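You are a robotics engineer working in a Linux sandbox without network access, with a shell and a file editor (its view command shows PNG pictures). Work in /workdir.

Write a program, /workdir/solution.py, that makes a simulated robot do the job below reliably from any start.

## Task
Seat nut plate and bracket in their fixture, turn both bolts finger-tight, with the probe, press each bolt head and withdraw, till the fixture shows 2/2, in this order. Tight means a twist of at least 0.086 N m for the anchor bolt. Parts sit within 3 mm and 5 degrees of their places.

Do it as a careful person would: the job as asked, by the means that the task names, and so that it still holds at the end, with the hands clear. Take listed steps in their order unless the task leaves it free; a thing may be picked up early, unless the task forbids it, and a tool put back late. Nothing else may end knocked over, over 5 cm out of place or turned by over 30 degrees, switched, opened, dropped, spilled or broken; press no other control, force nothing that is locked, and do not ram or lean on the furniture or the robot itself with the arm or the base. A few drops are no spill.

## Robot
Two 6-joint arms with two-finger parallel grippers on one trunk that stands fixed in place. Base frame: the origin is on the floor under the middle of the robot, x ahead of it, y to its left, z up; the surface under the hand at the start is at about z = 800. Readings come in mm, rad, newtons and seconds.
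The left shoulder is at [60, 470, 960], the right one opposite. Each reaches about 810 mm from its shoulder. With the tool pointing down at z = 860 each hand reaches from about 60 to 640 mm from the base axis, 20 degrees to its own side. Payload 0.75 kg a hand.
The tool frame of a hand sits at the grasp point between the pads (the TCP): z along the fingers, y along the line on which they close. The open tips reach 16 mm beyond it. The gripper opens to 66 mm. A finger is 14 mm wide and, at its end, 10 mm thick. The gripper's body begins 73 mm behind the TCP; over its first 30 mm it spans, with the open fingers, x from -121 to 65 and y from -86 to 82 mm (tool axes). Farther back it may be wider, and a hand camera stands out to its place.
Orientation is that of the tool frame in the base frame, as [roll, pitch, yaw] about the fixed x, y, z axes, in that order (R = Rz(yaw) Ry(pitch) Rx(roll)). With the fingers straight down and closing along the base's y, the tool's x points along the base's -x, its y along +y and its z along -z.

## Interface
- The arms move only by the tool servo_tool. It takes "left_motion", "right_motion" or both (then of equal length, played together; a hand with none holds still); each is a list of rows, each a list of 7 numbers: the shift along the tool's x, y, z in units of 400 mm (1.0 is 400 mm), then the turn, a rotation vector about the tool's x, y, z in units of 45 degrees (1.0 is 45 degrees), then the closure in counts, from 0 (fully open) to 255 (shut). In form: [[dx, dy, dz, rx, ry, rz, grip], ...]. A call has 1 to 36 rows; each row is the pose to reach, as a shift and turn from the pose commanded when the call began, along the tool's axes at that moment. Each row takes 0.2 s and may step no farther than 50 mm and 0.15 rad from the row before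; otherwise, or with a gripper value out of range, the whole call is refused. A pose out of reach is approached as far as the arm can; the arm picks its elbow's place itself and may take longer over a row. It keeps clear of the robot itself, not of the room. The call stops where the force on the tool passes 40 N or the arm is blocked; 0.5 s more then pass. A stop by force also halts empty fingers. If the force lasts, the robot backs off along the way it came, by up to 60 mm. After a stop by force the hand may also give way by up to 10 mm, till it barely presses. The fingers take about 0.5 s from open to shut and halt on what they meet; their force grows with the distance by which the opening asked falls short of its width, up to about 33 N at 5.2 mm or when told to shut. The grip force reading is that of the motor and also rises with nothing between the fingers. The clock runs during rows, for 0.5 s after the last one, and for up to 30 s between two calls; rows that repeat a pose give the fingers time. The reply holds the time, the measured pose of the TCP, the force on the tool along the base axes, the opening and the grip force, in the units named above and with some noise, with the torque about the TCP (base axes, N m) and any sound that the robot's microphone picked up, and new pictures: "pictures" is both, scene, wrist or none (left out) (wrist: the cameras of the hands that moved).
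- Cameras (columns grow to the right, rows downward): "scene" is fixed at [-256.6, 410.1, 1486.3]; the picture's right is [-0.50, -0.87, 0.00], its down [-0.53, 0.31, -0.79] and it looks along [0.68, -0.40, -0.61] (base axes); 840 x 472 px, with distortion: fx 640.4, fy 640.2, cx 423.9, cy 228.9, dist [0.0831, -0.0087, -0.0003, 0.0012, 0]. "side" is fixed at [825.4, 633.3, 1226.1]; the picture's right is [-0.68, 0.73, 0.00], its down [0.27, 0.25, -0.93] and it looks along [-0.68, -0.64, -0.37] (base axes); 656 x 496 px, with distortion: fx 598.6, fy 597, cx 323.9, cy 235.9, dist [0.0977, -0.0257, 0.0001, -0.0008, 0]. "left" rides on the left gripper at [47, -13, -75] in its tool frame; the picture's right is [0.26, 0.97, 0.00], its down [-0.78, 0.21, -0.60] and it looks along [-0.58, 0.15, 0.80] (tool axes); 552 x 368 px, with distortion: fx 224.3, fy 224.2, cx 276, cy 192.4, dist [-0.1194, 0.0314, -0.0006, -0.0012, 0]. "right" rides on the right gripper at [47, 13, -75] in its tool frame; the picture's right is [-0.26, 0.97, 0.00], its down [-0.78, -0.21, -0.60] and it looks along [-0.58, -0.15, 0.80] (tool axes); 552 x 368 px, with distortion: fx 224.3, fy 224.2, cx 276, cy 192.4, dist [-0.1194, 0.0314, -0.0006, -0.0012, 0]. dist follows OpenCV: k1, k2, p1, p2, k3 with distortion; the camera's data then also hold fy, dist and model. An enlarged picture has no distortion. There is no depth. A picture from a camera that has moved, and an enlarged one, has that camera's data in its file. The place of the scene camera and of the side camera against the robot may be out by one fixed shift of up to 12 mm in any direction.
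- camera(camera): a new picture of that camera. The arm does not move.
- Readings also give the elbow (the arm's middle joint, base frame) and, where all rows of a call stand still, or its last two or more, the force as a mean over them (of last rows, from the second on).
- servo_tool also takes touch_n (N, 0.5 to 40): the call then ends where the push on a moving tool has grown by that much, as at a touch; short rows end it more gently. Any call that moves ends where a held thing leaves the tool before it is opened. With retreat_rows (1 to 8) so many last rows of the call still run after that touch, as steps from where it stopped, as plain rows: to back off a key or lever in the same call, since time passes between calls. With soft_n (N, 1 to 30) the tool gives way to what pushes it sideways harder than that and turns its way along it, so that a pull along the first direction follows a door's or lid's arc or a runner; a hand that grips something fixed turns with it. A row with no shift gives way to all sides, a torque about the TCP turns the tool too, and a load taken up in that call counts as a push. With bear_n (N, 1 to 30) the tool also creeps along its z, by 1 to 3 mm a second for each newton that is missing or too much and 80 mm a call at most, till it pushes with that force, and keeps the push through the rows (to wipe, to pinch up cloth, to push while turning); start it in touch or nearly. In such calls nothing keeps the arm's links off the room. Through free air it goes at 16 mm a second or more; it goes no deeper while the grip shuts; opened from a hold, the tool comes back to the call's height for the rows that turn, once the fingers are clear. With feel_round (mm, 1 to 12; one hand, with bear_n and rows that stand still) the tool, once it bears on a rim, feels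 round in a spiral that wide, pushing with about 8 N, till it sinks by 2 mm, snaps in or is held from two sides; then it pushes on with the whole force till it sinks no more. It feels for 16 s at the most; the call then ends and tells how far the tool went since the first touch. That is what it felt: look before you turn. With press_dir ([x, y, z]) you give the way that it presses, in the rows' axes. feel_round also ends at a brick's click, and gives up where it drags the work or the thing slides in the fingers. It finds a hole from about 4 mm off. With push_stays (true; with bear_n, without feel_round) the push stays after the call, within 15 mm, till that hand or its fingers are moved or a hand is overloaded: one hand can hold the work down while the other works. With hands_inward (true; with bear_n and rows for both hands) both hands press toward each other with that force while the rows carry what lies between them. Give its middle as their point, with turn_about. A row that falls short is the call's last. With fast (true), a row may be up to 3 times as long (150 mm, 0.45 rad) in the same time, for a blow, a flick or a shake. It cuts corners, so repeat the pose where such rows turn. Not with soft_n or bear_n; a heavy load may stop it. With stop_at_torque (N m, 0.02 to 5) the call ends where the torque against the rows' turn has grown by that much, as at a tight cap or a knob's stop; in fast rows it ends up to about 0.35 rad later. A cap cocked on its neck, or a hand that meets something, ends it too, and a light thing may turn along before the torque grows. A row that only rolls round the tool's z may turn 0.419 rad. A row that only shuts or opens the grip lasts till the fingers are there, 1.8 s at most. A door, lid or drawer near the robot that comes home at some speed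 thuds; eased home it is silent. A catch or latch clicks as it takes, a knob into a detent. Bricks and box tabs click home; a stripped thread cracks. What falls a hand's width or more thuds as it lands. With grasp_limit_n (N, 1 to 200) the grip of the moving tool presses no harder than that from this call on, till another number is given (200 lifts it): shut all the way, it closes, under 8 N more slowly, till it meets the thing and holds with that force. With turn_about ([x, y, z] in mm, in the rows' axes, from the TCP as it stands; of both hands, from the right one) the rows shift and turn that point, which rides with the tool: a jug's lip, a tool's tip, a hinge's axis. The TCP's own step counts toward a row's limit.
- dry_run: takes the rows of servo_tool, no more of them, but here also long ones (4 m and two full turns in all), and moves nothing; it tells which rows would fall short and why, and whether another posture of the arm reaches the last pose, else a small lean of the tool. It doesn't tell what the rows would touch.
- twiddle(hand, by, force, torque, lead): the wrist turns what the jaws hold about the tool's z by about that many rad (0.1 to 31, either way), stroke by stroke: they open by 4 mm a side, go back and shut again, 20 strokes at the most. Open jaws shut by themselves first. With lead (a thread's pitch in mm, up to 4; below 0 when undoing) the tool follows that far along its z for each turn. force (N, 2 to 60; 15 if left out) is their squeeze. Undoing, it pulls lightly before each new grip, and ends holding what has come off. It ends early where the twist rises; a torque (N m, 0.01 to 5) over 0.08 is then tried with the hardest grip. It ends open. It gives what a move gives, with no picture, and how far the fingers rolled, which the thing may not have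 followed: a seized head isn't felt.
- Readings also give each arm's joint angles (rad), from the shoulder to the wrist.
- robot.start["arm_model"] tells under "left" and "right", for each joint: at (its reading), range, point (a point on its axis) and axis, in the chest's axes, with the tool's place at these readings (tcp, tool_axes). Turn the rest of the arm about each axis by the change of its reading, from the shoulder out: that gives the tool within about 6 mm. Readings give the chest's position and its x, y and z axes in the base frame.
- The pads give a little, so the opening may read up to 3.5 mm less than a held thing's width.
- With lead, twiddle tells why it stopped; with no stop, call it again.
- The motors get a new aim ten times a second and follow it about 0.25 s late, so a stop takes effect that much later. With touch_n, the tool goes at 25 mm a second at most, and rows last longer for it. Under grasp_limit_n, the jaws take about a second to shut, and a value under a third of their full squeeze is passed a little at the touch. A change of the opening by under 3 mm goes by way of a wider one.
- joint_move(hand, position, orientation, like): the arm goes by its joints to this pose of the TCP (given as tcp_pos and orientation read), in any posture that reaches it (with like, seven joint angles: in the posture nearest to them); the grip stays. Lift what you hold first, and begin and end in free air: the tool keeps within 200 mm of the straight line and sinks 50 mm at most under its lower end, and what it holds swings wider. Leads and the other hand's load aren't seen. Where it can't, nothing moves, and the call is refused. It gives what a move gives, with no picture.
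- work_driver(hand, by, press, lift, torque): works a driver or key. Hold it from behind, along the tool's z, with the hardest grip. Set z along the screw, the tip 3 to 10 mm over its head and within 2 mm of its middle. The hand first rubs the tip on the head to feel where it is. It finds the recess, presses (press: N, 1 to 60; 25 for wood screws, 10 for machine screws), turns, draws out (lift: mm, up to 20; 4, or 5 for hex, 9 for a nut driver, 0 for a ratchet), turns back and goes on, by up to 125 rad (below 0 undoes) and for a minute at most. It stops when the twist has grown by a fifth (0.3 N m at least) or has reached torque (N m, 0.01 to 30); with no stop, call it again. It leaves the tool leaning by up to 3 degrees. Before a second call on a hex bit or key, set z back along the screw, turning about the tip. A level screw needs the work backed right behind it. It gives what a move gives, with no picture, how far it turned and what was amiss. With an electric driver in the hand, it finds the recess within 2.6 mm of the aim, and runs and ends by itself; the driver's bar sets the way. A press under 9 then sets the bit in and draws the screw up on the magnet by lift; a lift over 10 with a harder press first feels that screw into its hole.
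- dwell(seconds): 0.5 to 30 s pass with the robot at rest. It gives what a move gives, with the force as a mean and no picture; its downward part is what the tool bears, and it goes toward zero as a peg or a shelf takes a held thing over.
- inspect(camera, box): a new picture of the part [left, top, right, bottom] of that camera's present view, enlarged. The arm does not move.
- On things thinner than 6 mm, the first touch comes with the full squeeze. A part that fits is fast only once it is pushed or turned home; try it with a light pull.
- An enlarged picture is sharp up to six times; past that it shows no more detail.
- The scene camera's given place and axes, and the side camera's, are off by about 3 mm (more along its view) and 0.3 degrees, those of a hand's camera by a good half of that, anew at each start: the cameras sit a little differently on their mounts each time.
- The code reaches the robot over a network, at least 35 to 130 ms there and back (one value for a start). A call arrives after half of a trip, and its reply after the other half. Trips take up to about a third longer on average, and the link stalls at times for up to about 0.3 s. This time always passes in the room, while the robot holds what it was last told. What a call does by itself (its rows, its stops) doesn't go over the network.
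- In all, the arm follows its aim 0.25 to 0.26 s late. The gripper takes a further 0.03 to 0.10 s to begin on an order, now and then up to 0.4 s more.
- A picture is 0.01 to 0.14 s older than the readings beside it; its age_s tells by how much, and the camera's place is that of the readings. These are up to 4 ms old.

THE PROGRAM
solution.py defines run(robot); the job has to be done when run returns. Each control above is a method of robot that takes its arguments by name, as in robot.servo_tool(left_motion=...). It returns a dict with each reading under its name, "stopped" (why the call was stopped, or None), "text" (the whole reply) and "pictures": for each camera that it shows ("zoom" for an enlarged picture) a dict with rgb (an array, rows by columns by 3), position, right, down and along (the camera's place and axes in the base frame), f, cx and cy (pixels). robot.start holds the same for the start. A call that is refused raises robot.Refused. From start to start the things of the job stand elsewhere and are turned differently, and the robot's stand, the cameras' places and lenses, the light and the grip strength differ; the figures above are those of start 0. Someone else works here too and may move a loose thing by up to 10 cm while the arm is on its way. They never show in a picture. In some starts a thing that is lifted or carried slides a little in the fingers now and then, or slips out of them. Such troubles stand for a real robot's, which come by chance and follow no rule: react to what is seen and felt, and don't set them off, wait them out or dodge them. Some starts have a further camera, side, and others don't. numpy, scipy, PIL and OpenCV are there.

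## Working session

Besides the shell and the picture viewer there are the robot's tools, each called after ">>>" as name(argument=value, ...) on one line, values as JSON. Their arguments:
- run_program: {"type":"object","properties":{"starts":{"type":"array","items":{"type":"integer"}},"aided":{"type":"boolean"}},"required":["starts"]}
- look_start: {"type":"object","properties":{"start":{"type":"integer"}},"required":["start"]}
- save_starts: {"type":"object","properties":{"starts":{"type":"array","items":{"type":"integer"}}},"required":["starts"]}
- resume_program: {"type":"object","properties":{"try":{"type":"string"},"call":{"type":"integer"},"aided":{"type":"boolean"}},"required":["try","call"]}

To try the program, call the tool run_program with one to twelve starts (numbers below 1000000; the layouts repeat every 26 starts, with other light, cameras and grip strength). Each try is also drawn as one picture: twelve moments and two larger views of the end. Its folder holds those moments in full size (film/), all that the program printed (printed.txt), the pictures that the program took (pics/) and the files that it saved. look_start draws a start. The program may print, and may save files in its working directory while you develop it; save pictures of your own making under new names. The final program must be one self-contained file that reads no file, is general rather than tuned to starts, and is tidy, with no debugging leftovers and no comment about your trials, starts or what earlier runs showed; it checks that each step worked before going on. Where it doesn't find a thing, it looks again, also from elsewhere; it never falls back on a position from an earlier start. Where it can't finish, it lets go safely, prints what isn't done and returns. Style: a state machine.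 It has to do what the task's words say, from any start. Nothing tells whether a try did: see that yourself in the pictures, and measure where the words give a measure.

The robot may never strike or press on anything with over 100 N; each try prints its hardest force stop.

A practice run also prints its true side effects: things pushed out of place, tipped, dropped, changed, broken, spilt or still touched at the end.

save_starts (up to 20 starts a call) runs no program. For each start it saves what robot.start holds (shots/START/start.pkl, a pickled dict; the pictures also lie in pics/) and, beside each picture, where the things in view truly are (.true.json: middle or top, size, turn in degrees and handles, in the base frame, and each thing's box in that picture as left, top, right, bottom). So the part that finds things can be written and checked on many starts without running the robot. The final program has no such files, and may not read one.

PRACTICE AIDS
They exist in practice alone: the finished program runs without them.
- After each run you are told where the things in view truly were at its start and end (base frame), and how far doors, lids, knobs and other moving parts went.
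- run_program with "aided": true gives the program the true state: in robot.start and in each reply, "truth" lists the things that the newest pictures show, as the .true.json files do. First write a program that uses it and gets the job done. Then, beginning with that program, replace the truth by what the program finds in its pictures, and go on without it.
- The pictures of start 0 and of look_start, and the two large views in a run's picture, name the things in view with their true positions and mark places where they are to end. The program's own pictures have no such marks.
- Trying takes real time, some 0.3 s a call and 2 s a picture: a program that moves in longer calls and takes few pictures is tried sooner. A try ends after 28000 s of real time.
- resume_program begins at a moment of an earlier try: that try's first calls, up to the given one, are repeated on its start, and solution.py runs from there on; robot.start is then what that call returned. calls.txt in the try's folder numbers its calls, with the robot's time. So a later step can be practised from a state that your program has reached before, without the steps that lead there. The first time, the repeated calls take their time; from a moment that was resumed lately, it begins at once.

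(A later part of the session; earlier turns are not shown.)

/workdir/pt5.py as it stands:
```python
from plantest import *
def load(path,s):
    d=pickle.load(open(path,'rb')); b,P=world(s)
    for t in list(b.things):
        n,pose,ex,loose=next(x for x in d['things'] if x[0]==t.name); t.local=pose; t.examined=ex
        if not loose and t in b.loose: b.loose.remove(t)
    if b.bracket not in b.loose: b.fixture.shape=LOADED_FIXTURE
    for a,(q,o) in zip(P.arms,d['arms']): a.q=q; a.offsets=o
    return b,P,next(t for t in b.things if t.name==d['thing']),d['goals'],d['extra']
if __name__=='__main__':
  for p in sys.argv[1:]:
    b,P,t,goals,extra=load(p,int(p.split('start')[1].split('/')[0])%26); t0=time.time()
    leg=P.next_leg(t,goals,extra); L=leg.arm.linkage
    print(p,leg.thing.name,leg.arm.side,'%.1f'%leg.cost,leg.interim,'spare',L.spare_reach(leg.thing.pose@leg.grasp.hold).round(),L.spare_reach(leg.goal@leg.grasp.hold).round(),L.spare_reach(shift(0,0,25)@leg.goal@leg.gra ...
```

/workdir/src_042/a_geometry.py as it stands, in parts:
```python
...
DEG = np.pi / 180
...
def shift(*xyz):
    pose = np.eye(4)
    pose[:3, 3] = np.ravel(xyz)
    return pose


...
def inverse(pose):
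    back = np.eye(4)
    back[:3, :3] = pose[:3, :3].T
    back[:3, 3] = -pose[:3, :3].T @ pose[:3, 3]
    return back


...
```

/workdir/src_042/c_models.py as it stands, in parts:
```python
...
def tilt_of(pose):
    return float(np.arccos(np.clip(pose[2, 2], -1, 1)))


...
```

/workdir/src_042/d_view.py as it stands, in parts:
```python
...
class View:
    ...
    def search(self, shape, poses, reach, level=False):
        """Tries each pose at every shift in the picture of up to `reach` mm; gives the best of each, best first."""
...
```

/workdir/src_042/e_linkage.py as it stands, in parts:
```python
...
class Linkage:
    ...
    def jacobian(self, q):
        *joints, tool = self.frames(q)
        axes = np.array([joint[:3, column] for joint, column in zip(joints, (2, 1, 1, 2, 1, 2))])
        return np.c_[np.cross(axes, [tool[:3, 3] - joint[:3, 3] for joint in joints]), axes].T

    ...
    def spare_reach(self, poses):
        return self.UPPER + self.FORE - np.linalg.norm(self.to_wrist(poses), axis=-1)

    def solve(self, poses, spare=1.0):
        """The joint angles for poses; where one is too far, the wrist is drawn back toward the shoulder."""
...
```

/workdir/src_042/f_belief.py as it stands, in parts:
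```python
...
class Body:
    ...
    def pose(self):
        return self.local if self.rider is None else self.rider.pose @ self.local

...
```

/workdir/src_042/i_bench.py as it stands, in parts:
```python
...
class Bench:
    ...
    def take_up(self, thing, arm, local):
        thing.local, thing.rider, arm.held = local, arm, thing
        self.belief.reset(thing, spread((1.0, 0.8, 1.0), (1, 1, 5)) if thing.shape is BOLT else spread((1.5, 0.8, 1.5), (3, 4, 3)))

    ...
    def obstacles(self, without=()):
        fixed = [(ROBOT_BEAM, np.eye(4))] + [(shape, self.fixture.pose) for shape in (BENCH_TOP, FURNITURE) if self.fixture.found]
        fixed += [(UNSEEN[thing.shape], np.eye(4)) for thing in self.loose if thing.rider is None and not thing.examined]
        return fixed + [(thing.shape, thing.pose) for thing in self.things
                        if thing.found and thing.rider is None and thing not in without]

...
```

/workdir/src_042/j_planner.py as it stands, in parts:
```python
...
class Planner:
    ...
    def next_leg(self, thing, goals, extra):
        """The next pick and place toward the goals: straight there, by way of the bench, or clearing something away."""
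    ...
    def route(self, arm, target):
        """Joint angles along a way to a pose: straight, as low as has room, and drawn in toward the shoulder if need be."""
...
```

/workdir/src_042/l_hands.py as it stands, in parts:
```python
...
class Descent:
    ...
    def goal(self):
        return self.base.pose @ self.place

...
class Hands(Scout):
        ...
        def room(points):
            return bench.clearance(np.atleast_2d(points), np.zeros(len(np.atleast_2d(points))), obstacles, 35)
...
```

```bash
cd /workdir; awk '/LEG second bolt/{p=1} p{print} /STOOD/{if(p) exit}' runs/042_start76/log.txt | cut -c1-190; python - <<'E'
import glob,re,numpy as np
for f in sorted(glob.glob('runs/03[67]_start*/log.txt')+glob.glob('runs/042_start*/log.txt')):
    L=open(f).read().split('\n'); leg=None; plate=None
    for l in L:
        if l.startswith('LEG') and 'bolt' in l: leg=l
        m=re.search(r'TRUTHNEW anchor bracket \[(.*?)\]',l)
        if m: br=np.array(eval(m.group(1)))
        m=re.search(r'OVER \[0 0\] \[(.*?)\] \(\[(.*?)\], .*, (\d+)\)',l)
        if m:
            b=np.array(list(map(float,m.group(1).split()))); t=np.array(eval(m.group(2)))
            fx=min((340,390,440),key=lambda x:abs(x-t[0])); y=min([a+s for a in range(-210,241,50) for s in (30,-30)],key=lambda v:abs(v-t[1]))
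            print(f[5:16],leg.split()[1][0],leg.split()[3],leg.split('lean')[1].split()[0],(t-[fx,y,837]-b[:3]).round(1),'tilt',m.group(3))
E
```

```text
LEG second bolt right cost 2.4  w 16 at [-1.  1. 36.] lean 12/15 1.2s
    336 gap asked 32.0 got 31.4
    339 fit bolt sup 0.65 seen 0.94 [-3.18  0.89  2.92  1.68  1.54  1.58] sd [3.54 3.55 2.54 5.38 5.39 2.49]
    341 fit bolt sup 0.63 seen 0.94 [-1.65  1.62  1.87  1.06  1.6   0.46] sd [2.49 2.59 2.04 5.32 5.31 1.38]
    344 settle 3 [ 2.4  -2.33 -6.73 -0.04  0.11 -0.3 ] -> [ 0.83  0.3   1.61  0.45 -0.27  0.23] z 859.7 F [-4.3 -3.8  2. ]
    345 settle 0 [-0.61 -0.51 -0.32  0.2  -0.05 -0.05] -> [-0.61 -0.51 -0.32  0.2  -0.05 -0.05] z 842.1 F [2.4 3.9 5.2]
    346 fit bolt sup 0.64 seen 0.93 [-0.78  1.04  1.25  1.16  1.41  0.37] sd [2.44 2.54 1.66 5.28 5.26 1.26]
    349 settle 3 [ 0.34 -0.95  0.06  0.28  0.16  0.03] -> [-0.15  0.04  0.45  0.25 -0.1   0.3 ] z 841.6 F [-9.2 -8.7 -0.4]
    350 gap asked 0.0 got 16.4 5
    351 gap asked 0.0 got 16.0 15
    352 gap asked 0.0 got 15.7 200
    353 TRUTHNEW anchor bolt [391.0, -240.0, 843.0] -103.0 13
    354 fit bolt sup 0.80 seen 0.72 [ 0.19 -0.18  0.36 -1.1   0.3  -1.22] sd [1.   1.   1.   1.48 2.07 9.77]
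   SWING second bolt 0.80 -> 0.80 x1.00 [ 0.19 -0.22  0.38 -1.23  0.25 -1.25]
    354 fit bolt sup 0.80 seen 0.71 [ 0.19 -0.24  0.36 -1.24  0.26 -1.27] sd [2.44 2.65 1.86 5.19 5.05 5.12]
   ENDFOR second bolt [-18. -30.  25.] hold [-0.8  1.  35.4] tilt 12.2
    355 TRUTHNEW anchor bolt [412.0, -131.0, 847.0] -78.0 9
    356 TRUTHNEW anchor bolt [435.0, -24.0, 856.0] -19.0 4
    357 TRUTHNEW anchor bolt [442.0, 11.0, 861.0] -1.0 2
    358 fit fixL sup 0.84 seen 0.50 [0.71 1.26 0.06 0.37 0.01 0.06] sd [1.66 1.71 1.85 0.39 0.38 0.38]
    358 fit bracket sup 0.72 seen 0.57 [ 0.92  0.69 -0.89  0.01 -0.19  0.24] sd [0.42 0.56 0.73 0.24 0.26 0.27]
    359 fit bolt sup 0.80 seen 0.67 [ 0.5   0.42 -0.97  0.32 -0.93 28.81] sd [ 1.    1.    1.    1.01  1.   10.  ]
   SWING second bolt 0.80 -> 0.81 x1.02 [ 0.55  0.45 -1.01  0.3  -1.   29.02]
    359 fit bolt sup 0.63 seen 0.61 [ 0.56  0.46 -1.14 -0.23 -1.08  0.  ] sd [2.45 2.54 1.56 5.14 5.12 1.29]
    361 fit fixL sup 0.84 seen 0.49 [-0.43 -0.17  0.28  0.11  0.09 -0.02] sd [0.46 0.55 0.65 0.24 0.24 0.25]
    361 fit bracket sup 0.71 seen 0.57 [ 0.57  0.51 -0.49 -0.01 -0.14  0.15] sd [0.37 0.5  0.61 0.23 0.25 0.24]
    362 fit bolt sup 0.81 seen 0.67 [ 0.57  0.29 -0.4   0.03 -0.98 28.67] sd [ 1.  1.  1.  1.  1. 10.]
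   SWING second bolt 0.81 -> 0.83 x1.04 [ 0.61  0.3  -0.41  0.02 -1.06 28.9 ]
    362 fit bolt sup 0.63 seen 0.61 [ 0.33 -0.08  0.09 -0.49 -1.02  0.76] sd [2.46 2.55 1.54 5.16 5.13 1.44]
    363 TRUTHNEW anchor bolt [442.0, 12.0, 841.0] -1.0 2
    365 settle 2 [ 1.25  1.14  4.37  0.24 -0.22 -0.2 ] -> [ 0.14 -0.05  0.69  0.1  -0.07 -0.22] z 871.2 F [-15.3 -19.8  -2.5]
    366 fit fixL sup 0.84 seen 0.46 [-0.22 -0.45  0.3   0.04  0.11 -0.07] sd [0.44 0.52 0.57 0.23 0.24 0.23]
    366 fit bracket sup 0.66 seen 0.52 [ 0.59  0.35 -0.3  -0.02 -0.13  0.14] sd [0.35 0.49 0.54 0.23 0.24 0.23]
    367 fit bolt sup 0.77 seen 0.67 [ 0.51  0.13 -0.39  0.27 -0.79 28.38] sd [ 1.  1.  1.  1.  1. 10.]
   SWING second bolt 0.77 -> 0.76 x0.99 [ 0.55  0.14 -0.41  0.29 -0.85 27.92]
    367 fit bolt sup 0.58 seen 0.62 [ 0.22 -0.25  0.11 -0.45 -0.62 -0.12] sd [2.45 2.56 1.54 5.17 5.14 1.44]
   OVER [0 0] [ 0.71  0.69  7.58  0.25 -0.27  0.66] ([444.0, 13.0, 842.0], -1.0, 1)
   STAND 3.1999999999999993 [ 0.84  0.7   7.49  0.24 -0.35  1.03] [5.6 6.6 9.8]
   STAND 1 [ 0.83  0.81  7.51  0.3  -0.31  1.07] [ 8.4  9.8 10.7]
   STAND -1.5 [ 0.88  0.99  7.5   0.35 -0.35  1.07] [ 7.9  9.3 10.9]
   STAND -2.5 [ 1.02  1.08  7.38  0.44 -0.43  1.05] [13.5 16.6 11.5]
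    379 fit bolt sup 0.64 seen 0.67 [  0.14  -0.26   0.23   0.34   0.03 -16.33] sd [ 1.    1.    1.    1.    1.01 10.  ]
   SWING second bolt 0.64 -> 0.75 x1.33 [ 0.5   0.1  -0.42 -0.02 -0.97 29.3 ]
    379 fit bolt sup 0.56 seen 0.61 [ 0.18 -0.37  0.17 -0.46 -0.45 -0.71] sd [2.46 2.57 1.53 5.19 5.14 1.46]
   STOOD [ 2.09  2.32  8.12  0.68 -0.5   0.3 ] 8.12174362330245 0.8156313351997542 ([444.0, 13.0, 842.0], 0.0, 1)
036_start55 f right 16/16 [-0.7 -2.  -5.1] tilt 2
036_start57 s right 24/37 [ 2.5  0.8 -1.5] tilt 5
036_start57 f right 8/8 [ 1.6  0.8 -1.5] tilt 1
036_start59 s right 24/24 [-2.5 -1.6  0.2] tilt 1
036_start59 f right 0/1 [-0.2  0.  -1. ] tilt 1
036_start60 f left 16/16 [-0.3 -0.5 -0.9] tilt 1
036_start60 s right 24/40 [ 2.3 -0.6 -0.9] tilt 9
036_start63 s right 8/8 [ 0.  -0.1 -2.2] tilt 1
036_start63 f right 0/0 [-0.   1.2 -1.2] tilt 1
036_start64 f right 8/8 [ 1.7 -0.1 -1.4] tilt 1
036_start64 s right 24/24 [1.2 0.5 0.6] tilt 1
036_start65 f left 32/29 [-0.4 -3.  -0.1] tilt 3
036_start65 s right 16/20 [ 2.2  1.4 -1.9] tilt 2
036_start66 f left 0/0 [ 1.  -0.4 -2.1] tilt 0
036_start66 s right 24/24 [-0.9 -1.7  2.6] tilt 2
036_start67 f right 0/0 [ 1.4 -0.  -0.7] tilt 1
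036_start67 s right 0/1 [ 1.3  0.4 -0.7] tilt 2
037_start55 f right 16/16 [ 1.3  0.3 -1.9] tilt 0
037_start55 s right 8/8 [-0.  -2.  -0.2] tilt 1
037_start56 f left 0/0 [ 0.8 -1.  -0.9] tilt 2
037_start56 s left 8/8 [-0.9 -0.7 -0.1] tilt 0
037_start57 f right 16/16 [ 2.2  1.  -1.1] tilt 2
037_start57 s right 8/8 [ 0.7  0.2 -0.8] tilt 1
037_start61 f left 0/0 [-0.1 -0.9 -1. ] tilt 1
037_start61 s left 40/25 [ 0.4 -1.1 -0.2] tilt 4
037_start64 f left 32/34 [ 2.   1.1 -1.3] tilt 5
037_start64 s right 0/1 [ 1.8  0.6 -0.9] tilt 2
037_start65 f left 32/33 [ 0.4 -2.4 -0.4] tilt 4
037_start65 s right 16/15 [ 1.9  1.2 -1.3] tilt 2
042_start52 s left 16/49 [-0.9  1.1  0.1] tilt 2
042_start52 f left 24/24 [ 0.3 -0.4 -0.4] tilt 2
042_start59 f right 0/0 [-0.7  0.8 -0.8] tilt 1
042_start60 f left 8/8 [-0.4 -0.8  0.9] tilt 0
042_start60 s right 32/32 [ 3.7  1.8 -1.3] tilt 2
042_start62 f left 7/1 [ 0.  -1.3 -1.1] tilt 2
042_start62 s left 0/0 [ 0.  -0.7 -0.8] tilt 1
042_start66 f left 0/0 [ 0.7 -0.9 -2. ] tilt 3
042_start66 s right 24/24 [-0.1 -0.9  2.5] tilt 1
042_start68 f right 32/33 [-1.9 -1.   1.5] tilt 3
042_start68 s right 0/1 [ 1.1 -0.3 -0.9] tilt 3
042_start69 f left 32/28 [ 2.5  0.1 -1.7] tilt 5
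042_start69 f left 16/49 [ 1.2  1.2 -1.3] tilt 3
042_start71 f right 8/8 [-1.3 -1.2 -1.2] tilt 2
042_start71 s right 0/0 [-1.2 -0.9 -1. ] tilt 2
042_start75 f left 0/0 [-0.3 -0.3 -2.6] tilt 0
042_start75 s right 16/16 [ 2.9  0.9 -1.4] tilt 0
042_start76 f right 32/32 [ 3.5  3.2 -1.1] tilt 1
042_start76 s right 12/15 [ 3.3  2.3 -2.6] tilt 1
042_start77 f left 0/0 [ 0.3  0.3 -0.9] tilt 3
042_start77 s right 24/24 [ 0.9 -0.  -1.3] tilt 2
042_start78 s left 32/33 [ 1.5  0.1 -1.8] tilt 7
```

```bash
cd /workdir; cat > pt6.py <<'E'
from pt5 import *
np.set_printoptions(precision=2)
b,P,t,goals,extra=load(sys.argv[1],int(sys.argv[1].split('start')[1].split('/')[0])%26)
leg=P.next_leg(t,goals,extra); a=leg.arm; L=a.linkage; th=leg.thing
print(th.name,a.side,leg.cost,leg.goal[:3,3],'offsets',a.offsets)
tool=shift(0,0,18)@th.pose@leg.grasp.hold; a.q=L.solve(tool)-a.offsets; a.gap=leg.grasp.width
b.take_up(th,a,inverse(leg.grasp.hold))
path=P.route(a,shift(0,0,22)@leg.goal@leg.grasp.hold); obs=b.obstacles()
for q in path[::2]:
    T=L.tool(q); J=L.jacobian(q).copy(); J[:3]/=1000
    F=np.abs(np.linalg.inv(J.T)[:3]*np.array([.5,2.5,1.5,.25,.3,.15])).sum(1)
    print((T@th.local)[:3,3].round(),'tilt %.0f'%(tilt_of(T@th.local)/DEG),'q',q,'spare %.0f'%L.spare_reach(T),'room %.0f'%P.room(a,q,a.gap,obs,th,30),'F',F.round())
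E
python pt6.py runs/042_start75/leg294.pkl; ls runs/042_start75/*.jpg | awk -F/ '$3>"f305" && $3<"f352"{print $3}' | tr '\n' ' '
```

```text
probe left 18.255741209806093 [362.12 350.87 800.  ] offsets [ 0.01  0.   -0.01 -0.01  0.01 -0.02]
[ 444. -176.  825.] tilt 0 q [-1.03  0.95  0.72 -0.03  0.49  0.04] spare 21 room 24 F [21. 33.  6.]
[ 430. -144.  875.] tilt 6 q [-1.02  0.83  0.75  0.01  0.67 -0.08] spare 23 room 16 F [20. 31.  6.]
[ 416. -113.  876.] tilt 11 q [-1.02  0.75  0.86  0.05  0.72 -0.19] spare 33 room 15 F [17. 26.  6.]
[403. -83. 878.] tilt 16 q [-1.01  0.68  0.95  0.09  0.78 -0.31] spare 43 room 16 F [15. 23.  6.]
[391. -54. 880.] tilt 20 q [-1.    0.62  1.03  0.14  0.85 -0.42] spare 51 room 18 F [14. 21.  6.]
[380. -26. 883.] tilt 24 q [-1.    0.56  1.09  0.18  0.92 -0.54] spare 60 room 30 F [13. 19.  6.]
[370.   1. 885.] tilt 27 q [-0.99  0.51  1.15  0.22  0.99 -0.65] spare 68 room 18 F [13. 18.  6.]
[361.  28. 887.] tilt 29 q [-0.99  0.47  1.21  0.26  1.05 -0.77] spare 76 room 15 F [12. 17.  6.]
[354.  53. 889.] tilt 31 q [-0.99  0.43  1.26  0.31  1.12 -0.88] spare 84 room 19 F [12. 17.  6.]
[348.  78. 890.] tilt 32 q [-0.98  0.39  1.31  0.35  1.18 -0.99] spare 92 room 18 F [11. 16.  6.]
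[343. 103. 873.] tilt 32 q [-0.98  0.36  1.41  0.41  1.19 -1.13] spare 108 room 15 F [11. 15.  6.]
[340. 128. 873.] tilt 31 q [-0.98  0.33  1.47  0.45  1.25 -1.24] spare 118 room 19 F [10. 14.  6.]
[338. 153. 858.] tilt 30 q [-0.97  0.31  1.56  0.51  1.26 -1.38] spare 135 room 13 F [10. 14.  7.]
[338. 178. 857.] tilt 27 q [-0.97  0.28  1.62  0.56  1.31 -1.5 ] spare 147 room 12 F [10. 14.  7.]
[339. 205. 855.] tilt 24 q [-0.96  0.25  1.68  0.61  1.35 -1.62] spare 160 room 21 F [10. 13.  7.]
[342. 232. 826.] tilt 21 q [-0.95  0.27  1.79  0.67  1.32 -1.8 ] spare 183 room 21 F [10. 13.  7.]
[345. 260. 824.] tilt 16 q [-0.94  0.24  1.86  0.72  1.36 -1.93] spare 198 room 20 F [10. 12.  7.]
[350. 290. 822.] tilt 11 q [-0.93  0.22  1.93  0.78  1.39 -2.06] spare 214 room 19 F [10. 12.  8.]
[356. 320. 822.] tilt 6 q [-0.92  0.21  2.    0.83  1.42 -2.2 ] spare 231 room 20 F [10. 12.  8.]
[362. 351. 822.] tilt 0 q [-0.9   0.19  2.08  0.89  1.44 -2.34] spare 249 room 21 F [10. 11.  8.]
f308_probe.jpg f318_probe.jpg f350_probe.jpg f351_probe.jpg 
```

```bash
cd /workdir; ls; wc -l src/*; cat mk.py; cat ed.py
```

```text
an1.py
an2.py
cov2.py
cover.py
dev.py
dimfit.py
dimview.py
ed.py
grid.py
hy.py
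hy2.py
log.txt
m1.py
m10.py
m2.py
m3.py
m4.py
m5.py
m6.py
m7.py
m8.py
m9.py
mk.py
mkstate.py
mont.py
pics
piv2.py
pivtest.py
plantest.py
prog.py
pt2.py
pt3.py
pt4.py
pt5.py
pt6.py
rakeplan.py
reach.py
runs
scantest.py
shots
sm.py
solution.py
src
src_035
src_036
src_037
src_041
src_042
start0
state.py
summ.py
t1.py
t2.py
t3.py
t4.py
t5.py
test1.py
test10.py
test11.py
test12.py
test13.py
test2.py
test3.py
test4.py
test5.py
test6.py
test7.py
test8.py
test9.py
tools.py
v
    87 src/a_geometry.py
   113 src/b_shapes.py
    97 src/c_models.py
   233 src/d_view.py
    61 src/e_linkage.py
    75 src/f_belief.py
   220 src/g_arm.py
    59 src/h_eyes.py
   185 src/i_bench.py
   367 src/j_planner.py
   282 src/k_scout.py
   264 src/l_hands.py
   286 src/m_job.py
  2329 total
import sys
from tools import src
names=sys.argv[1] if len(sys.argv)>1 else ''
open('solution.py','w').write(src(*names)+''.join('\n'+open(f).read() for f in sys.argv[2:]))
def edit(p,*pairs):
    p='src/'+p if not p.startswith(('src/','prog','test','plan')) else p
    s=open(p).read()
    for a,b in pairs:
        assert s.count(a)==1,(p,s.count(a),a)
        s=s.replace(a,b)
    open(p,'w').write(s)
```

```bash
cd /workdir; cat src/l_hands.py
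```

```text
# ---------------------------------------------------------------- picking up and putting down

class Descent:
    """The way of a held thing straight down to a place on a base, kept up with what is believed of both."""
    RINGS = [(radius * np.cos(angle), radius * np.sin(angle))
             for radius, count in ((1.8, 5), (3.6, 9)) for angle in np.arange(count) * 4 * np.pi / count]

    def __init__(self, thing, base, place):
        self.thing, self.arm, self.base, self.place = thing, thing.rider, base, place
        self.planned = self.goal @ inverse(thing.local)

    @property
    def goal(self):
        return self.base.pose @ self.place

    @property
    def point(self):
        """The thing's foot, on the tool."""
        return self.thing.local[:3, 3]

    @property
    def height(self):
        return self.thing.middle[2] - carry(self.goal, self.thing.shape.middle)[2]

    def tool(self, up, aside=(0, 0)):
        local = self.thing.local
        return shift(*aside, up) @ unspun(self.thing.shape, self.goal, self.planned @ local) @ inverse(local)

    def sink(self, entry, press, aside=(0, 0)):
        """Goes down step by step while the thing follows, aiming at most `press` below the place."""
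        before = np.inf
        while before - 1.5 > self.height > 0.5 - press:
            before = self.height
            stride = 12 if 14 < before < entry - 10 else 4.5
            self.arm.glide(self.tool(max(before - stride, -press), aside), pace=1.5, touching=True)


class Hands(Scout):
    """Picks things up, carries them, works them into their places and lets them go."""

    def confirm(self, arm, thing, *marks):
        """Makes sure that a thing is where it is believed to be, or close by. The marks tell where the hand is."""
        if marks:
            self.look(arm, *marks)
        least = 0.38 if tilt_of(thing.pose) > 20 * DEG and thing.shape is BOLT else 0.45       # its thread blurs its outline
        if not self.look(arm, thing, least=least)[0]:
            self.belief.loosen(thing, spread((5, 5, 0.5), (1, 1, 6)))
            if not self.look(arm, thing, border=25, least=least)[0]:
                thing.examined = False
                raise Setback(f'the {thing.name} is not where it was')

    def check_hold(self, thing, *marks):
        """Follows a held thing as it slides or swings in the fingers. One that no longer shows is marked as unknown."""
        arm, bench = thing.rider, self.bench
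        if arm.gap < 1:
            raise Setback(f'the {thing.name} has left the hand')
        if marks:
            self.look(arm, *marks)
        for border in (14, 30) if thing.examined else ():
            self.belief.loosen(thing, spread((0.7, 0.15, 0.7), (0.3, 0.6, 1)) if thing.shape is BOLT else spread((1.2, 0.2, 1.2), (1, 3, 1)))
            view = self.picture(self.cameras[arm], carry(thing.pose, thing.shape.corners), border, thing)
            bench.note_swing(thing, view)
            if bench.track(thing, view):
                return
        if thing.examined:
            thing.examined = False
            raise Setback(f'the {thing.name} does not show between the fingers')

    def pick(self, leg):
        arm, thing, planned = leg.arm, leg.thing, leg.thing.pose

        def tool(back):
            return unspun(thing.shape, thing.pose, planned) @ leg.grasp.hold @ shift(0, 0, -back)
        arm.set_gap(leg.opening)
        self.travel(arm, tool(60))
        self.belief.loosen(thing, spread((2, 2, 0), (0, 0, 2)))
        self.confirm(arm, thing)
        arm.glide(tool(28))
        self.confirm(arm, thing)
        arm.settle(tool(20), across=1.0, upward=2.5, degrees=1.5)
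        arm.glide(tool(1), pace=5)
        arm.settle(tool(0), across=0.8, upward=0.8)
        self.confirm(arm, thing)
        arm.settle(tool(0), across=0.6, upward=0.8, degrees=1.2)
        local = inverse(arm.pose) @ thing.pose
        for force in (5, 15, 200) if thing.shape is BOLT else (200,):       # a sudden grip may shoot a bolt away
            arm.set_gap(0, force)
            if not max(leg.grasp.width - 4, 1) < arm.gap < leg.grasp.width + 2:
                arm.set_gap(leg.opening)
                self.bench.set_down(thing, thing.pose, 3, 5)
                raise Setback(f'the fingers missed the {thing.name}')
        self.bench.take_up(thing, arm, local)
        thing.examined = not leg.grasp.endwise
        self.rise(arm, 18)
        self.check_hold(thing)

    def hover(self, way, entry, marks):
        """Carries a thing to just over a rim that lies `entry` above its place."""
        self.travel(way.arm, way.tool(entry + 22))
        for height in (entry + 10, entry + 4):
            self.check_hold(way.thing, *marks)
            if length(twist_between(way.planned, way.tool(0))[3:]) > 12 * DEG and way.thing.examined:
                raise Setback(f'the {way.thing.name} has swung in the fingers')
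            way.arm.glide(way.tool(height), pace=6 if height > entry + 5 else 2)

    def lower_in(self, way, entry, press, marks=()):
        """Brings a held thing down to its place, through a rim that lies `entry` above it."""
        thing, arm = way.thing, way.arm
        self.hover(way, entry, marks)
        arm.settle(way.tool(entry + 3), way.point, across=0.5 if entry else 1.5, upward=1.8, degrees=(0.9, 0.9, 0.5))
        way.sink(entry, press)
        if entry and thing.shape is PROBE:
            self.peck(way, entry, press, marks)
        elif entry:
            self.jiggle(way, entry, press)
        self.check_hold(thing, *marks)
        if way.height > (2.5 if entry else 5 if thing.examined else 20):
            raise Setback(f'the {thing.name} does not go down')

    @staticmethod
    def jiggle(way, entry, press):
        """Swings a flat thing round in widening circles till it no longer catches."""
        for radius in (3, 4.5, 6, 7.5):
            way.arm.circle(way.point, radius)
            way.sink(entry, press)
            if way.height < 1.5:
                break

    def peck(self, way, entry, press, marks):
        """A long thing that catches would swing in the fingers if it were dragged, so it is lifted and set beside."""
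        for count, aside in enumerate([(0, 0)] + way.RINGS):
            if way.height < 2.5:
                break
            say('   PECK', np.round(aside, 1), tw(twist_between(way.goal, way.thing.pose)), TRUTH(way.thing))
            way.arm.glide(shift(0, 0, 4.5) @ way.arm.pose, pace=2, touching=True)
            if count % 3 == 0:
                self.check_hold(way.thing, *marks)
            way.arm.glide(way.tool(way.height - 1, aside), pace=2, touching=True)
            way.arm.nudge(way.tool(way.height - 0.5, aside), way.point, touching=True)
            way.sink(entry, press, aside)

    def stand_in(self, way, entry, marks):
        """Stands a bolt in a hole. Pressed on the rim it would tip in the fingers, so there it is lifted and set anew."""
        bolt, arm = way.thing, way.arm
        self.hover(way, entry + 3, marks)
        for aside in [(0, 0)] + way.RINGS[:5]:
            arm.settle(way.tool(entry + 7, aside), way.point, across=1.2, upward=2, degrees=(1.2, 1.2, 4))
            self.check_hold(bolt, *marks)
            for _ in range(7):
                arm.nudge(way.tool(max(min(way.height - 0.4, entry + 2.5), entry + 1), aside), way.point)
                if way.height < entry + 3.2 and length(arm.miss(way.tool(0, aside), way.point)[:2]) < 0.55:
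                    break
            say('   OVER', np.round(aside, 1), tw(twist_between(way.goal, bolt.pose)), TRUTH(bolt))
            for up in (entry - 1, 1, -1.5, -2.5):
                arm.nudge(way.tool(max(up, way.height - 4), aside), way.point, touching=True)
                say('   STAND', up, tw(twist_between(way.goal, bolt.pose)), arm.force)
            self.check_hold(bolt)
            say('   STOOD', tw(twist_between(way.goal, bolt.pose)), way.height, tilt_of(bolt.pose) / DEG, TRUTH(bolt))
            if way.height < 3.3:
                return
            if tilt_of(bolt.pose) > 9 * DEG:
                arm.glide(shift(0, 0, 25) @ arm.pose, pace=3)
                raise Setback(f'the {bolt.name} has tipped in the fingers')
            arm.glide(shift(0, 0, entry + 12 - way.height) @ arm.pose, pace=3)
        raise Setback(f'the {bolt.name} does not go into its hole')

    def release(self, thing, drop=0.0):
        arm, pose = thing.rider, shift(0, 0, -drop) @ thing.pose
        arm.set_gap(arm.gap + (10 if thing.shape is not BRACKET else 6.5))
        self.bench.set_down(thing, pose, 2, 3)
        arm.glide(arm.pose @ shift(0, 0, -45), pace=6)
        self.rise(arm)

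    def put_down(self, thing, place=None):
        """Leaves a held thing on the bench: at this place, or else at any free one."""
        goal = None if place is None else self.planner.end_for(thing, turned_copies(thing.shape, place))
        for tilt in STANCES.get(thing.shape, (0,)):
            if goal is None:
                places, costs = self.planner.out_of_the_way(thing, tilt)
                spun = [unspun(thing.shape, place, thing.pose) for place in places] if tilt else places
                goal = self.planner.end_for(thing, np.array(spun), costs) if len(places) else None
        if goal is None:
            raise Setback(f'there is no place for the {thing.name}')
        fixture = self.bench.fixture
        self.lower_in(Descent(thing, fixture, inverse(fixture.pose) @ goal), 0, 0.7 if thing.shape is BOLT else 2.0)
        self.release(thing)

    def move(self, leg):
        self.pick(leg)
        if leg.interim:
            self.put_down(leg.thing, leg.goal)
            self.locate(leg.thing)

    def free_hands(self):
        for arm in self.arms:
            if arm.held is not None:
                self.put_down(arm.held)
        for thing in self.bench.loose:
            self.locate(thing)

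    def fetch(self, thing, base, places, extra=0.0):
        """Gets a thing into a hand, gripped so that it can go to one of some places on a base; gives the way there."""
        for _ in range(10):
            if thing.rider is not None and thing.examined:
                goal = self.planner.end_for(thing, base.pose @ places, extra)
                if goal is not None:
                    return Descent(thing, base, inverse(base.pose) @ goal)
            self.free_hands()
            leg = self.planner.next_leg(thing, base.pose @ places, extra)
            if leg.arm is None and thing.middle[2] < TABLE + 60 and self.rake(thing):
                continue
            leg = leg if leg.arm else self.planner.clearing(thing, base.pose @ places)
            if leg.arm is None:
                thing.examined = False
                break
            self.move(leg)
        raise Setback(f'the {thing.name} could not be gripped as it has to be')

    def push(self, thing, strokes, press):
        """Presses the shut fingertips on a thing along the best of some strokes, if any has room; tells whether one had."""
        before = thing.middle
        arm, first, last = self.planner.pushing(thing, strokes)
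        if arm is None:
            return False
        arm.set_gap(0)
        self.travel(arm, shift(0, 0, 25) @ first)
        self.look(arm, thing)
        moved, thing.examined = shift(thing.middle - before), False
        arm.settle(shift(0, 0, 10) @ moved @ first, across=1.5, upward=1.5, degrees=3)
        for tool, up, pace in ((first, -press, 2), (last, -press, 2), (last, 45, 6)):
            arm.glide(shift(0, 0, up) @ moved @ tool, pace, touching=up < 0)
        return True

    def rake(self, thing):
        """Draws a thing that no grip gets at toward more room."""
        bench, back = self.bench, inverse(self.bench.fixture.pose)
        cloud, obstacles = carry(thing.pose, thing.shape.cloud), [pair for pair in bench.obstacles([thing]) if pair[0] is not BENCH_TOP]
        top = carry(thing.pose, (-4, 0, SHEET)) if thing.shape is BRACKET else cloud[cloud[:, 2] > cloud[:, 2].max() - 1.5].mean(axis=0)

        def room(points):
            return bench.clearance(np.atleast_2d(points), np.zeros(len(np.atleast_2d(points))), obstacles, 35)
        strokes = []
        for pull in (carry(turn(Z * heading), (32 + thing.shape.radius / 5) * X) for heading in np.arange(12) * 30 * DEG):
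            on_bench = carry(back, thing.middle + pull)[0] > FRONT + 35 or pull[0] > 0
            if on_bench and min(room(cloud + share * pull + Z) for share in (0.2, 0.4, 0.6)) > min(room(cloud + Z), 0) - 1:
                rooms = [room(point + share * pull) for point in cloud[::len(cloud) // 12] for share in (0.4, 1)]
                toppling = pull @ thing.pose[:3, 2] * (thing.shape is PLATE)
                strokes.append((toppling - np.mean(rooms), top, top + pull))
        return self.push(thing, strokes, 6)

    def recover(self):
        """After a setback: notes what has left a hand, and takes the hands clear of the work."""
        for arm in self.arms:
            arm.set_gap(0 if arm.held else np.clip(arm.gap + 4, 10, arm.OPEN))
            if arm.held and arm.gap < 1:
                self.bench.let_fall(arm.held)
            if not self.at_rest(arm):
                with contextlib.suppress(Setback, self.robot.Refused):
                    arm.glide(shift(0, 0, 20) @ arm.pose if arm.held else arm.pose @ shift(0, 0, -25), pace=5, touching=True)
                with contextlib.suppress(self.robot.Refused):
                    arm.start_afresh()
                self.rise(arm)
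```

```bash
cd /workdir; cat src/m_job.py
```

```text
# ---------------------------------------------------------------- the job

def shows_full_count(view, fixture):
    """Whether the display's first sign, the count, is the same as its third, the total. None if it can't be read."""
    corners = np.float32([(0, 0), (400, 0), (400, 88), (0, 88)])
    warp = cv2.getPerspectiveTransform(np.float32(view.project(carry(fixture, SCREEN))), corners)
    green = cv2.warpPerspective(view.rgb, warp, (400, 88))[:, :, 1]
    cv2.imwrite('scr%03d.png' % SPY.n, green)
    if not view.shows(carry(fixture, SCREEN)).all() or np.percentile(green, 25) > 70 or green.max() < 130:
        return None
    count, total = green[8:80, 40:96], green[4:84, 114:186]
    say('READ', (count > 110).mean(), cv2.matchTemplate(total, count, cv2.TM_CCOEFF_NORMED).max())
    return (count > 110).mean() > 0.15 and cv2.matchTemplate(total, count, cv2.TM_CCOEFF_NORMED).max() > 0.85


class Job(Hands):
    """The state machine. Each state is a method that checks or does one step, and gives the next state."""
    VISITS = 10         # to one state, before the job is given up
    ROUNDS = 4          # of pressing both heads
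    TIGHT = 0.16        # N m

    def __init__(self, robot):
        super().__init__(robot)
        self.holes, self.bolt, self.tight_bolts, self.pressed = [HOLE_Y, -HOLE_Y], None, [], []
        self.flattened, self.rounds, self.visits = False, 0, collections.Counter()
        self.undone = ['nut plate seated', 'bracket seated', 'bolts tight', 'heads pressed and 2/2 shown', 'probe in its holder']

    def carry_out(self):
        state, upset = self.survey, False
        while state is not None:
            self.visits[state] += 1
            if self.visits[state] > self.VISITS:
                state = {self.let_go: self.withdraw, self.withdraw: None}.get(state, self.let_go)
                continue
            try:
                say('STATE', state.__name__, SPY.n)
                if upset:
                    self.recover()
                upset = False
                state = state()
            except (Setback, self.robot.Refused) as trouble:
                say('SETBACK', trouble)
                upset = True
        print('Not done: ' + ', '.join(self.undone) if self.undone else 'The job is done.')

    def done(self, step):
        self.undone = [other for other in self.undone if other != step]

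    def survey(self):
        bench = self.bench
        if not bench.fixture.found:
            self.find_fixture()
        for arm in self.arms:
            if not self.cameras[arm].calibrated and not self.take_bearings(arm):
                raise Setback(f'the {arm.side} camera does not find the fixture')
        self.overview = self.survey_strip()
        for thing in (bench.probe, bench.holder, bench.block, *bench.loose):
            self.locate(thing)
        return self.seat_plate

    def miss_from(self, thing, places):
        """How far a thing's corners lie beside or above the nearest of some places on the fixture."""
        if thing.rider is not None:
            return np.inf
        self.locate(thing)
        corners = carry(inverse(self.bench.fixture.pose) @ thing.pose, thing.shape.corners)
        misses = [np.maximum(corners - carry(place, thing.shape.corners), (-np.inf, -np.inf, 0)) for place in places]
        miss = np.linalg.norm(misses, axis=2).max(axis=1).min()
        say('SITS', thing.name, miss, tw(twist_between(self.bench.fixture.pose @ places[0], thing.pose)))
        return miss

    def seat_plate(self):
        bench = self.bench
        plate, fixture = bench.plate, bench.fixture
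        places = turned_copies(PLATE, shift(NEST_X, 0, DECK))
        if self.miss_from(plate, places) < 3.2:
            bench.fix(plate, DECK)
            self.done('nut plate seated')
            return self.seat_bracket
        self.lower_in(self.fetch(plate, fixture, places), 6.8, 2.5, [fixture])
        self.release(plate)
        return self.seat_plate

    def seat_bracket(self):
        bench = self.bench
        bracket, fixture, seat = bench.bracket, bench.fixture, shift(BRACKET_X, 0, REST)
        miss = self.miss_from(bracket, [seat])
        if miss < 3.5:
            bench.fix(bracket, REST)
            fixture.shape = LOADED_FIXTURE
            self.done('bracket seated')
            return self.start_bolt
        pins = np.array([(*pin, REST) for pin in PINS])
        holes = carry(inverse(fixture.pose) @ bracket.pose @ inverse(seat), pins) if miss < 40 else np.inf
        if np.linalg.norm((holes - pins)[:, :2], axis=1).max() < 3.5 and not self.flattened:
            self.flattened = True
            spots = [(x, y, SHEET) for x in (-22, -7, 8) for y in (-48, 0, 48)]
            self.push(bracket, [(then[2] - now[2], now, np.r_[now[:2], then[2]])
                                for now, then in zip(carry(bracket.pose, spots), carry(fixture.pose @ seat, spots))], 3)
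            return self.seat_bracket
        self.flattened = False
        drops = np.arange(7, 15.1, 1.0)
        costs = ((drops - 7) / 5) ** 2 + 2 * np.maximum(drops - 13, 0)
        way = self.fetch(bracket, fixture, np.array([shift(0, 0, drop) @ seat for drop in drops]), costs)
        drop = way.place[2, 3] - REST
        self.lower_in(way, PIN_HEIGHT - drop, 0, [fixture])
        self.release(bracket, drop)
        return self.seat_bracket

    def hole_depth(self, bolt, expected):
        """The height of a bolt's tip on the fixture if it stands in the present hole, else None."""
        if bolt.rider is not None:
            return None
        bench = self.bench
        foot = carry(bench.bracket.pose, (NEST_X - BRACKET_X, self.holes[0], expected - REST))
        if not bolt.examined and length((bolt.middle if bolt.found else bolt.last_seen) - foot) < 40:
            self.sight_upright(bolt, foot)
        self.locate(bolt)
        top = carry(bolt.pose, (0, 0, BOLT_TOP)) - carry(bench.bracket.pose, (NEST_X - BRACKET_X, self.holes[0], -REST))
        say('HOLE', bolt.name, top - (0, 0, BOLT_TOP), tilt_of(bolt.pose) / DEG, TRUTH(bolt))
        if length(top[:2]) < 4.5 and tilt_of(bolt.pose) < 20 * DEG and top[2] - BOLT_TOP < BOLT_STARTED + 2.8:
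            return top[2] - BOLT_TOP

    def start_bolt(self):
        bench = self.bench
        bracket, side = bench.bracket, self.holes[0]
        if self.bolt is None:
            self.free_hands()
            self.bolt = max([bolt for bolt in bench.bolts if bolt in bench.loose], key=lambda bolt: bolt.middle[1] * side)
        if self.hole_depth(self.bolt, BOLT_STARTED) is not None:
            return self.tighten_bolt
        places = turned_copies(BOLT, shift(NEST_X - BRACKET_X, side, BOLT_STARTED - REST))
        self.stand_in(self.fetch(self.bolt, bracket, places), REST + SHEET - BOLT_STARTED, [bench.fixture, bracket])
        self.release(self.bolt)
        return self.start_bolt

    def tighten_bolt(self):
        bench, bolt = self.bench, self.bolt
        tip = self.hole_depth(bolt, np.clip(bolt.pose[2, 3] - TABLE, BOLT_HOME, BOLT_STARTED) if bolt.found else BOLT_HOME + 5)
        if tip is None:
            return self.start_bolt
        self.free_hands()
        bench.level(bolt, min(tip, BOLT_STARTED))
        cost, arm, attitude, ends = self.planner.turning(bolt)
        for other in bench.loose:
            if other is not bolt and cost > 5:
                with bench.without(other):
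                    in_the_way = self.planner.turning(bolt)[0] + 3 < cost
                leg = self.planner.aside(other, bolt.middle) if in_the_way else Leg()
                if leg.arm:
                    self.move(leg)
                    return self.tighten_bolt
        if arm is None:
            raise Setback(f'no hand has room to turn the {bolt.name}')
        say('TURNING', cost, arm.side, ends)
        try:
            self.turn_home(bolt, arm, attitude, ends)
        finally:
            bolt.examined = False
        tip = self.hole_depth(bolt, BOLT_HOME)
        if tip is None or tip > BOLT_HOME + 3.5:
            raise Setback(f'the {bolt.name} is not home')
        bench.fix(bolt, BOLT_HOME)
        self.tight_bolts.append(bolt)
        self.holes, self.bolt = self.holes[1:], None
        self.visits.clear()
        if self.holes:
            return self.start_bolt
        self.done('bolts tight')
        return self.press_heads

    def turn_home(self, bolt, arm, attitude, ends):
        """Turns a bolt in by its head, stroke by stroke, till two strokes running end at the twist."""
        marks = self.bench.fixture, self.bench.bracket

        def tool(up, roll):
            pose = shift(*bolt.middle[:2], bolt.pose[2, 3] + HEAD_GRIP + up) @ attitude @ shift(0, 0, -TIPS)
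            return pose @ turn(Z * (roll - arm.linkage.solve(pose)[5]))
        arm.set_gap(TURNING_GAP)
        self.travel(arm, tool(30, ends[0]))
        self.confirm(arm, bolt, *marks)
        arm.glide(tool(10, ends[0]), pace=5)
        arm.settle(tool(8, ends[0]), across=1.0, upward=2)
        arm.glide(tool(0.5, ends[0]), pace=3)
        stops, total = 0, 0.0
        for stroke in itertools.count():
            arm.settle(tool(0, arm.joints[5]), across=0.9, upward=0.9, degrees=1.5)
            arm.set_gap(0)
            if not 12 < arm.gap < 17.5:
                arm.set_gap(TURNING_GAP)
                raise Setback(f'the fingers missed the head of the {bolt.name}')
            begin, near_home = arm.joints[5], bolt.pose[2, 3] < TABLE + BOLT_HOME + 2
            try:
                arm.roll(ends[1], 0.2 if near_home else 0.39, stop_at_torque=self.TIGHT)
                stops = 0
            except Stopped as stop:
                stops += 1
                say('STOP', stop)
            turned = arm.joints[5] - begin
            total += turned
            arm.set_gap(TURNING_GAP)
            sunk = min(PITCH * turned / (2 * np.pi), max(bolt.pose[2, 3] - TABLE - BOLT_HOME, 0))
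            bolt.local = shift(0, 0, -sunk) @ bolt.local @ turn(-Z * turned)
            say('stroke', stroke, '%.2f' % turned, bolt.pose[:3, 3], TRUTH(bolt))
            if stops >= 2:
                break
            if total > 1.6 * 2 * np.pi * (BOLT_STARTED - BOLT_HOME) / PITCH:
                raise Setback(f'the {bolt.name} does not get tight')
            arm.roll(ends[0])
            if stroke % 3 == 0 or stops:
                self.belief.loosen(bolt, spread((0.3, 0.3, 1.0), (1, 1, 15)))
                self.confirm(arm, bolt, *marks)
        arm.glide(arm.pose @ shift(0, 0, -40), pace=6)
        self.rise(arm)

    def press_heads(self):
        bench = self.bench
        for bolt in self.tight_bolts:
            if bolt not in self.pressed:
                way = self.fetch(bench.probe, bolt, turned_copies(PROBE, shift(0, 0, BOLT_TOP - SOCKET)))
                self.lower_in(way, SOCKET, 3 + self.rounds, [bench.fixture, bench.bracket])
                way.arm.wait(1.0)
                say('PRESS', tw(twist_between(way.goal, bench.probe.pose)), TRUTH(bench.probe), TRUTH(bolt))
                way.arm.glide(shift(0, 0, 30 - way.height) @ way.arm.pose, pace=4)
                self.pressed.append(bolt)
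        return self.stow_probe

    def stow_probe(self):
        bench = self.bench
        probe, holder = bench.probe, bench.holder
        if probe.rider is None:
            self.locate(probe)
            if length(carry(inverse(holder.pose), probe.pose[:3, 3]) - (0, 0, HOLDER_FLOOR)) < 12:
                self.done('probe in its holder')
                return self.read_display
        if self.visits[self.stow_probe] > 4:
            self.free_hands()
            return self.read_display
        way = self.fetch(probe, holder, turned_copies(PROBE, shift(0, 0, HOLDER_RIM + 2)))
        self.lower_in(Descent(probe, holder, shift(0, 0, HOLDER_FLOOR - HOLDER_RIM - 2) @ way.place), HOLDER_RIM - HOLDER_FLOOR, 2, [holder])
        self.release(probe)
        return self.stow_probe

    def read_display(self):
        """Goes on if the count is full. If not, the heads are pressed again, every second time after more tightening."""
        fixture = self.bench.fixture
        for heading in (0.3, -0.3, 0.6, -0.6):
            screen = carry(fixture.pose, SCREEN)
            arm = self.go_see(screen.mean(axis=0), 240, along=unit(slanted(heading + heading_of(fixture.pose)) + 0.3 * Z), thing=fixture)
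            self.look(arm, fixture)
            full = shows_full_count(self.picture(self.cameras[arm], carry(fixture.pose, SCREEN), 10, fixture), fixture.pose)
            if full:
                self.done('heads pressed and 2/2 shown')
                return self.withdraw
            if full is not None and heading < 0:
                break
        self.pressed, self.rounds = [], self.rounds + 1
        if self.rounds == self.ROUNDS:
            return self.withdraw
        self.undone = ['heads pressed and 2/2 shown', 'probe in its holder']
        self.visits.clear()
        return self.press_heads if self.rounds % 2 else self.tighten_again

    def tighten_again(self):
        for bolt in self.tight_bolts:
            cost, arm, attitude, ends = self.planner.turning(bolt)
            if arm is not None:
                self.turn_home(bolt, arm, attitude, ends)
        return self.press_heads

    def let_go(self):
        for arm in self.arms:
            if arm.held is not None:
                self.put_down(arm.held)
        return self.withdraw

    def withdraw(self):
        for arm in self.arms:
            self.park(arm)
        return None


def run(robot):
    Job(robot).carry_out()
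```

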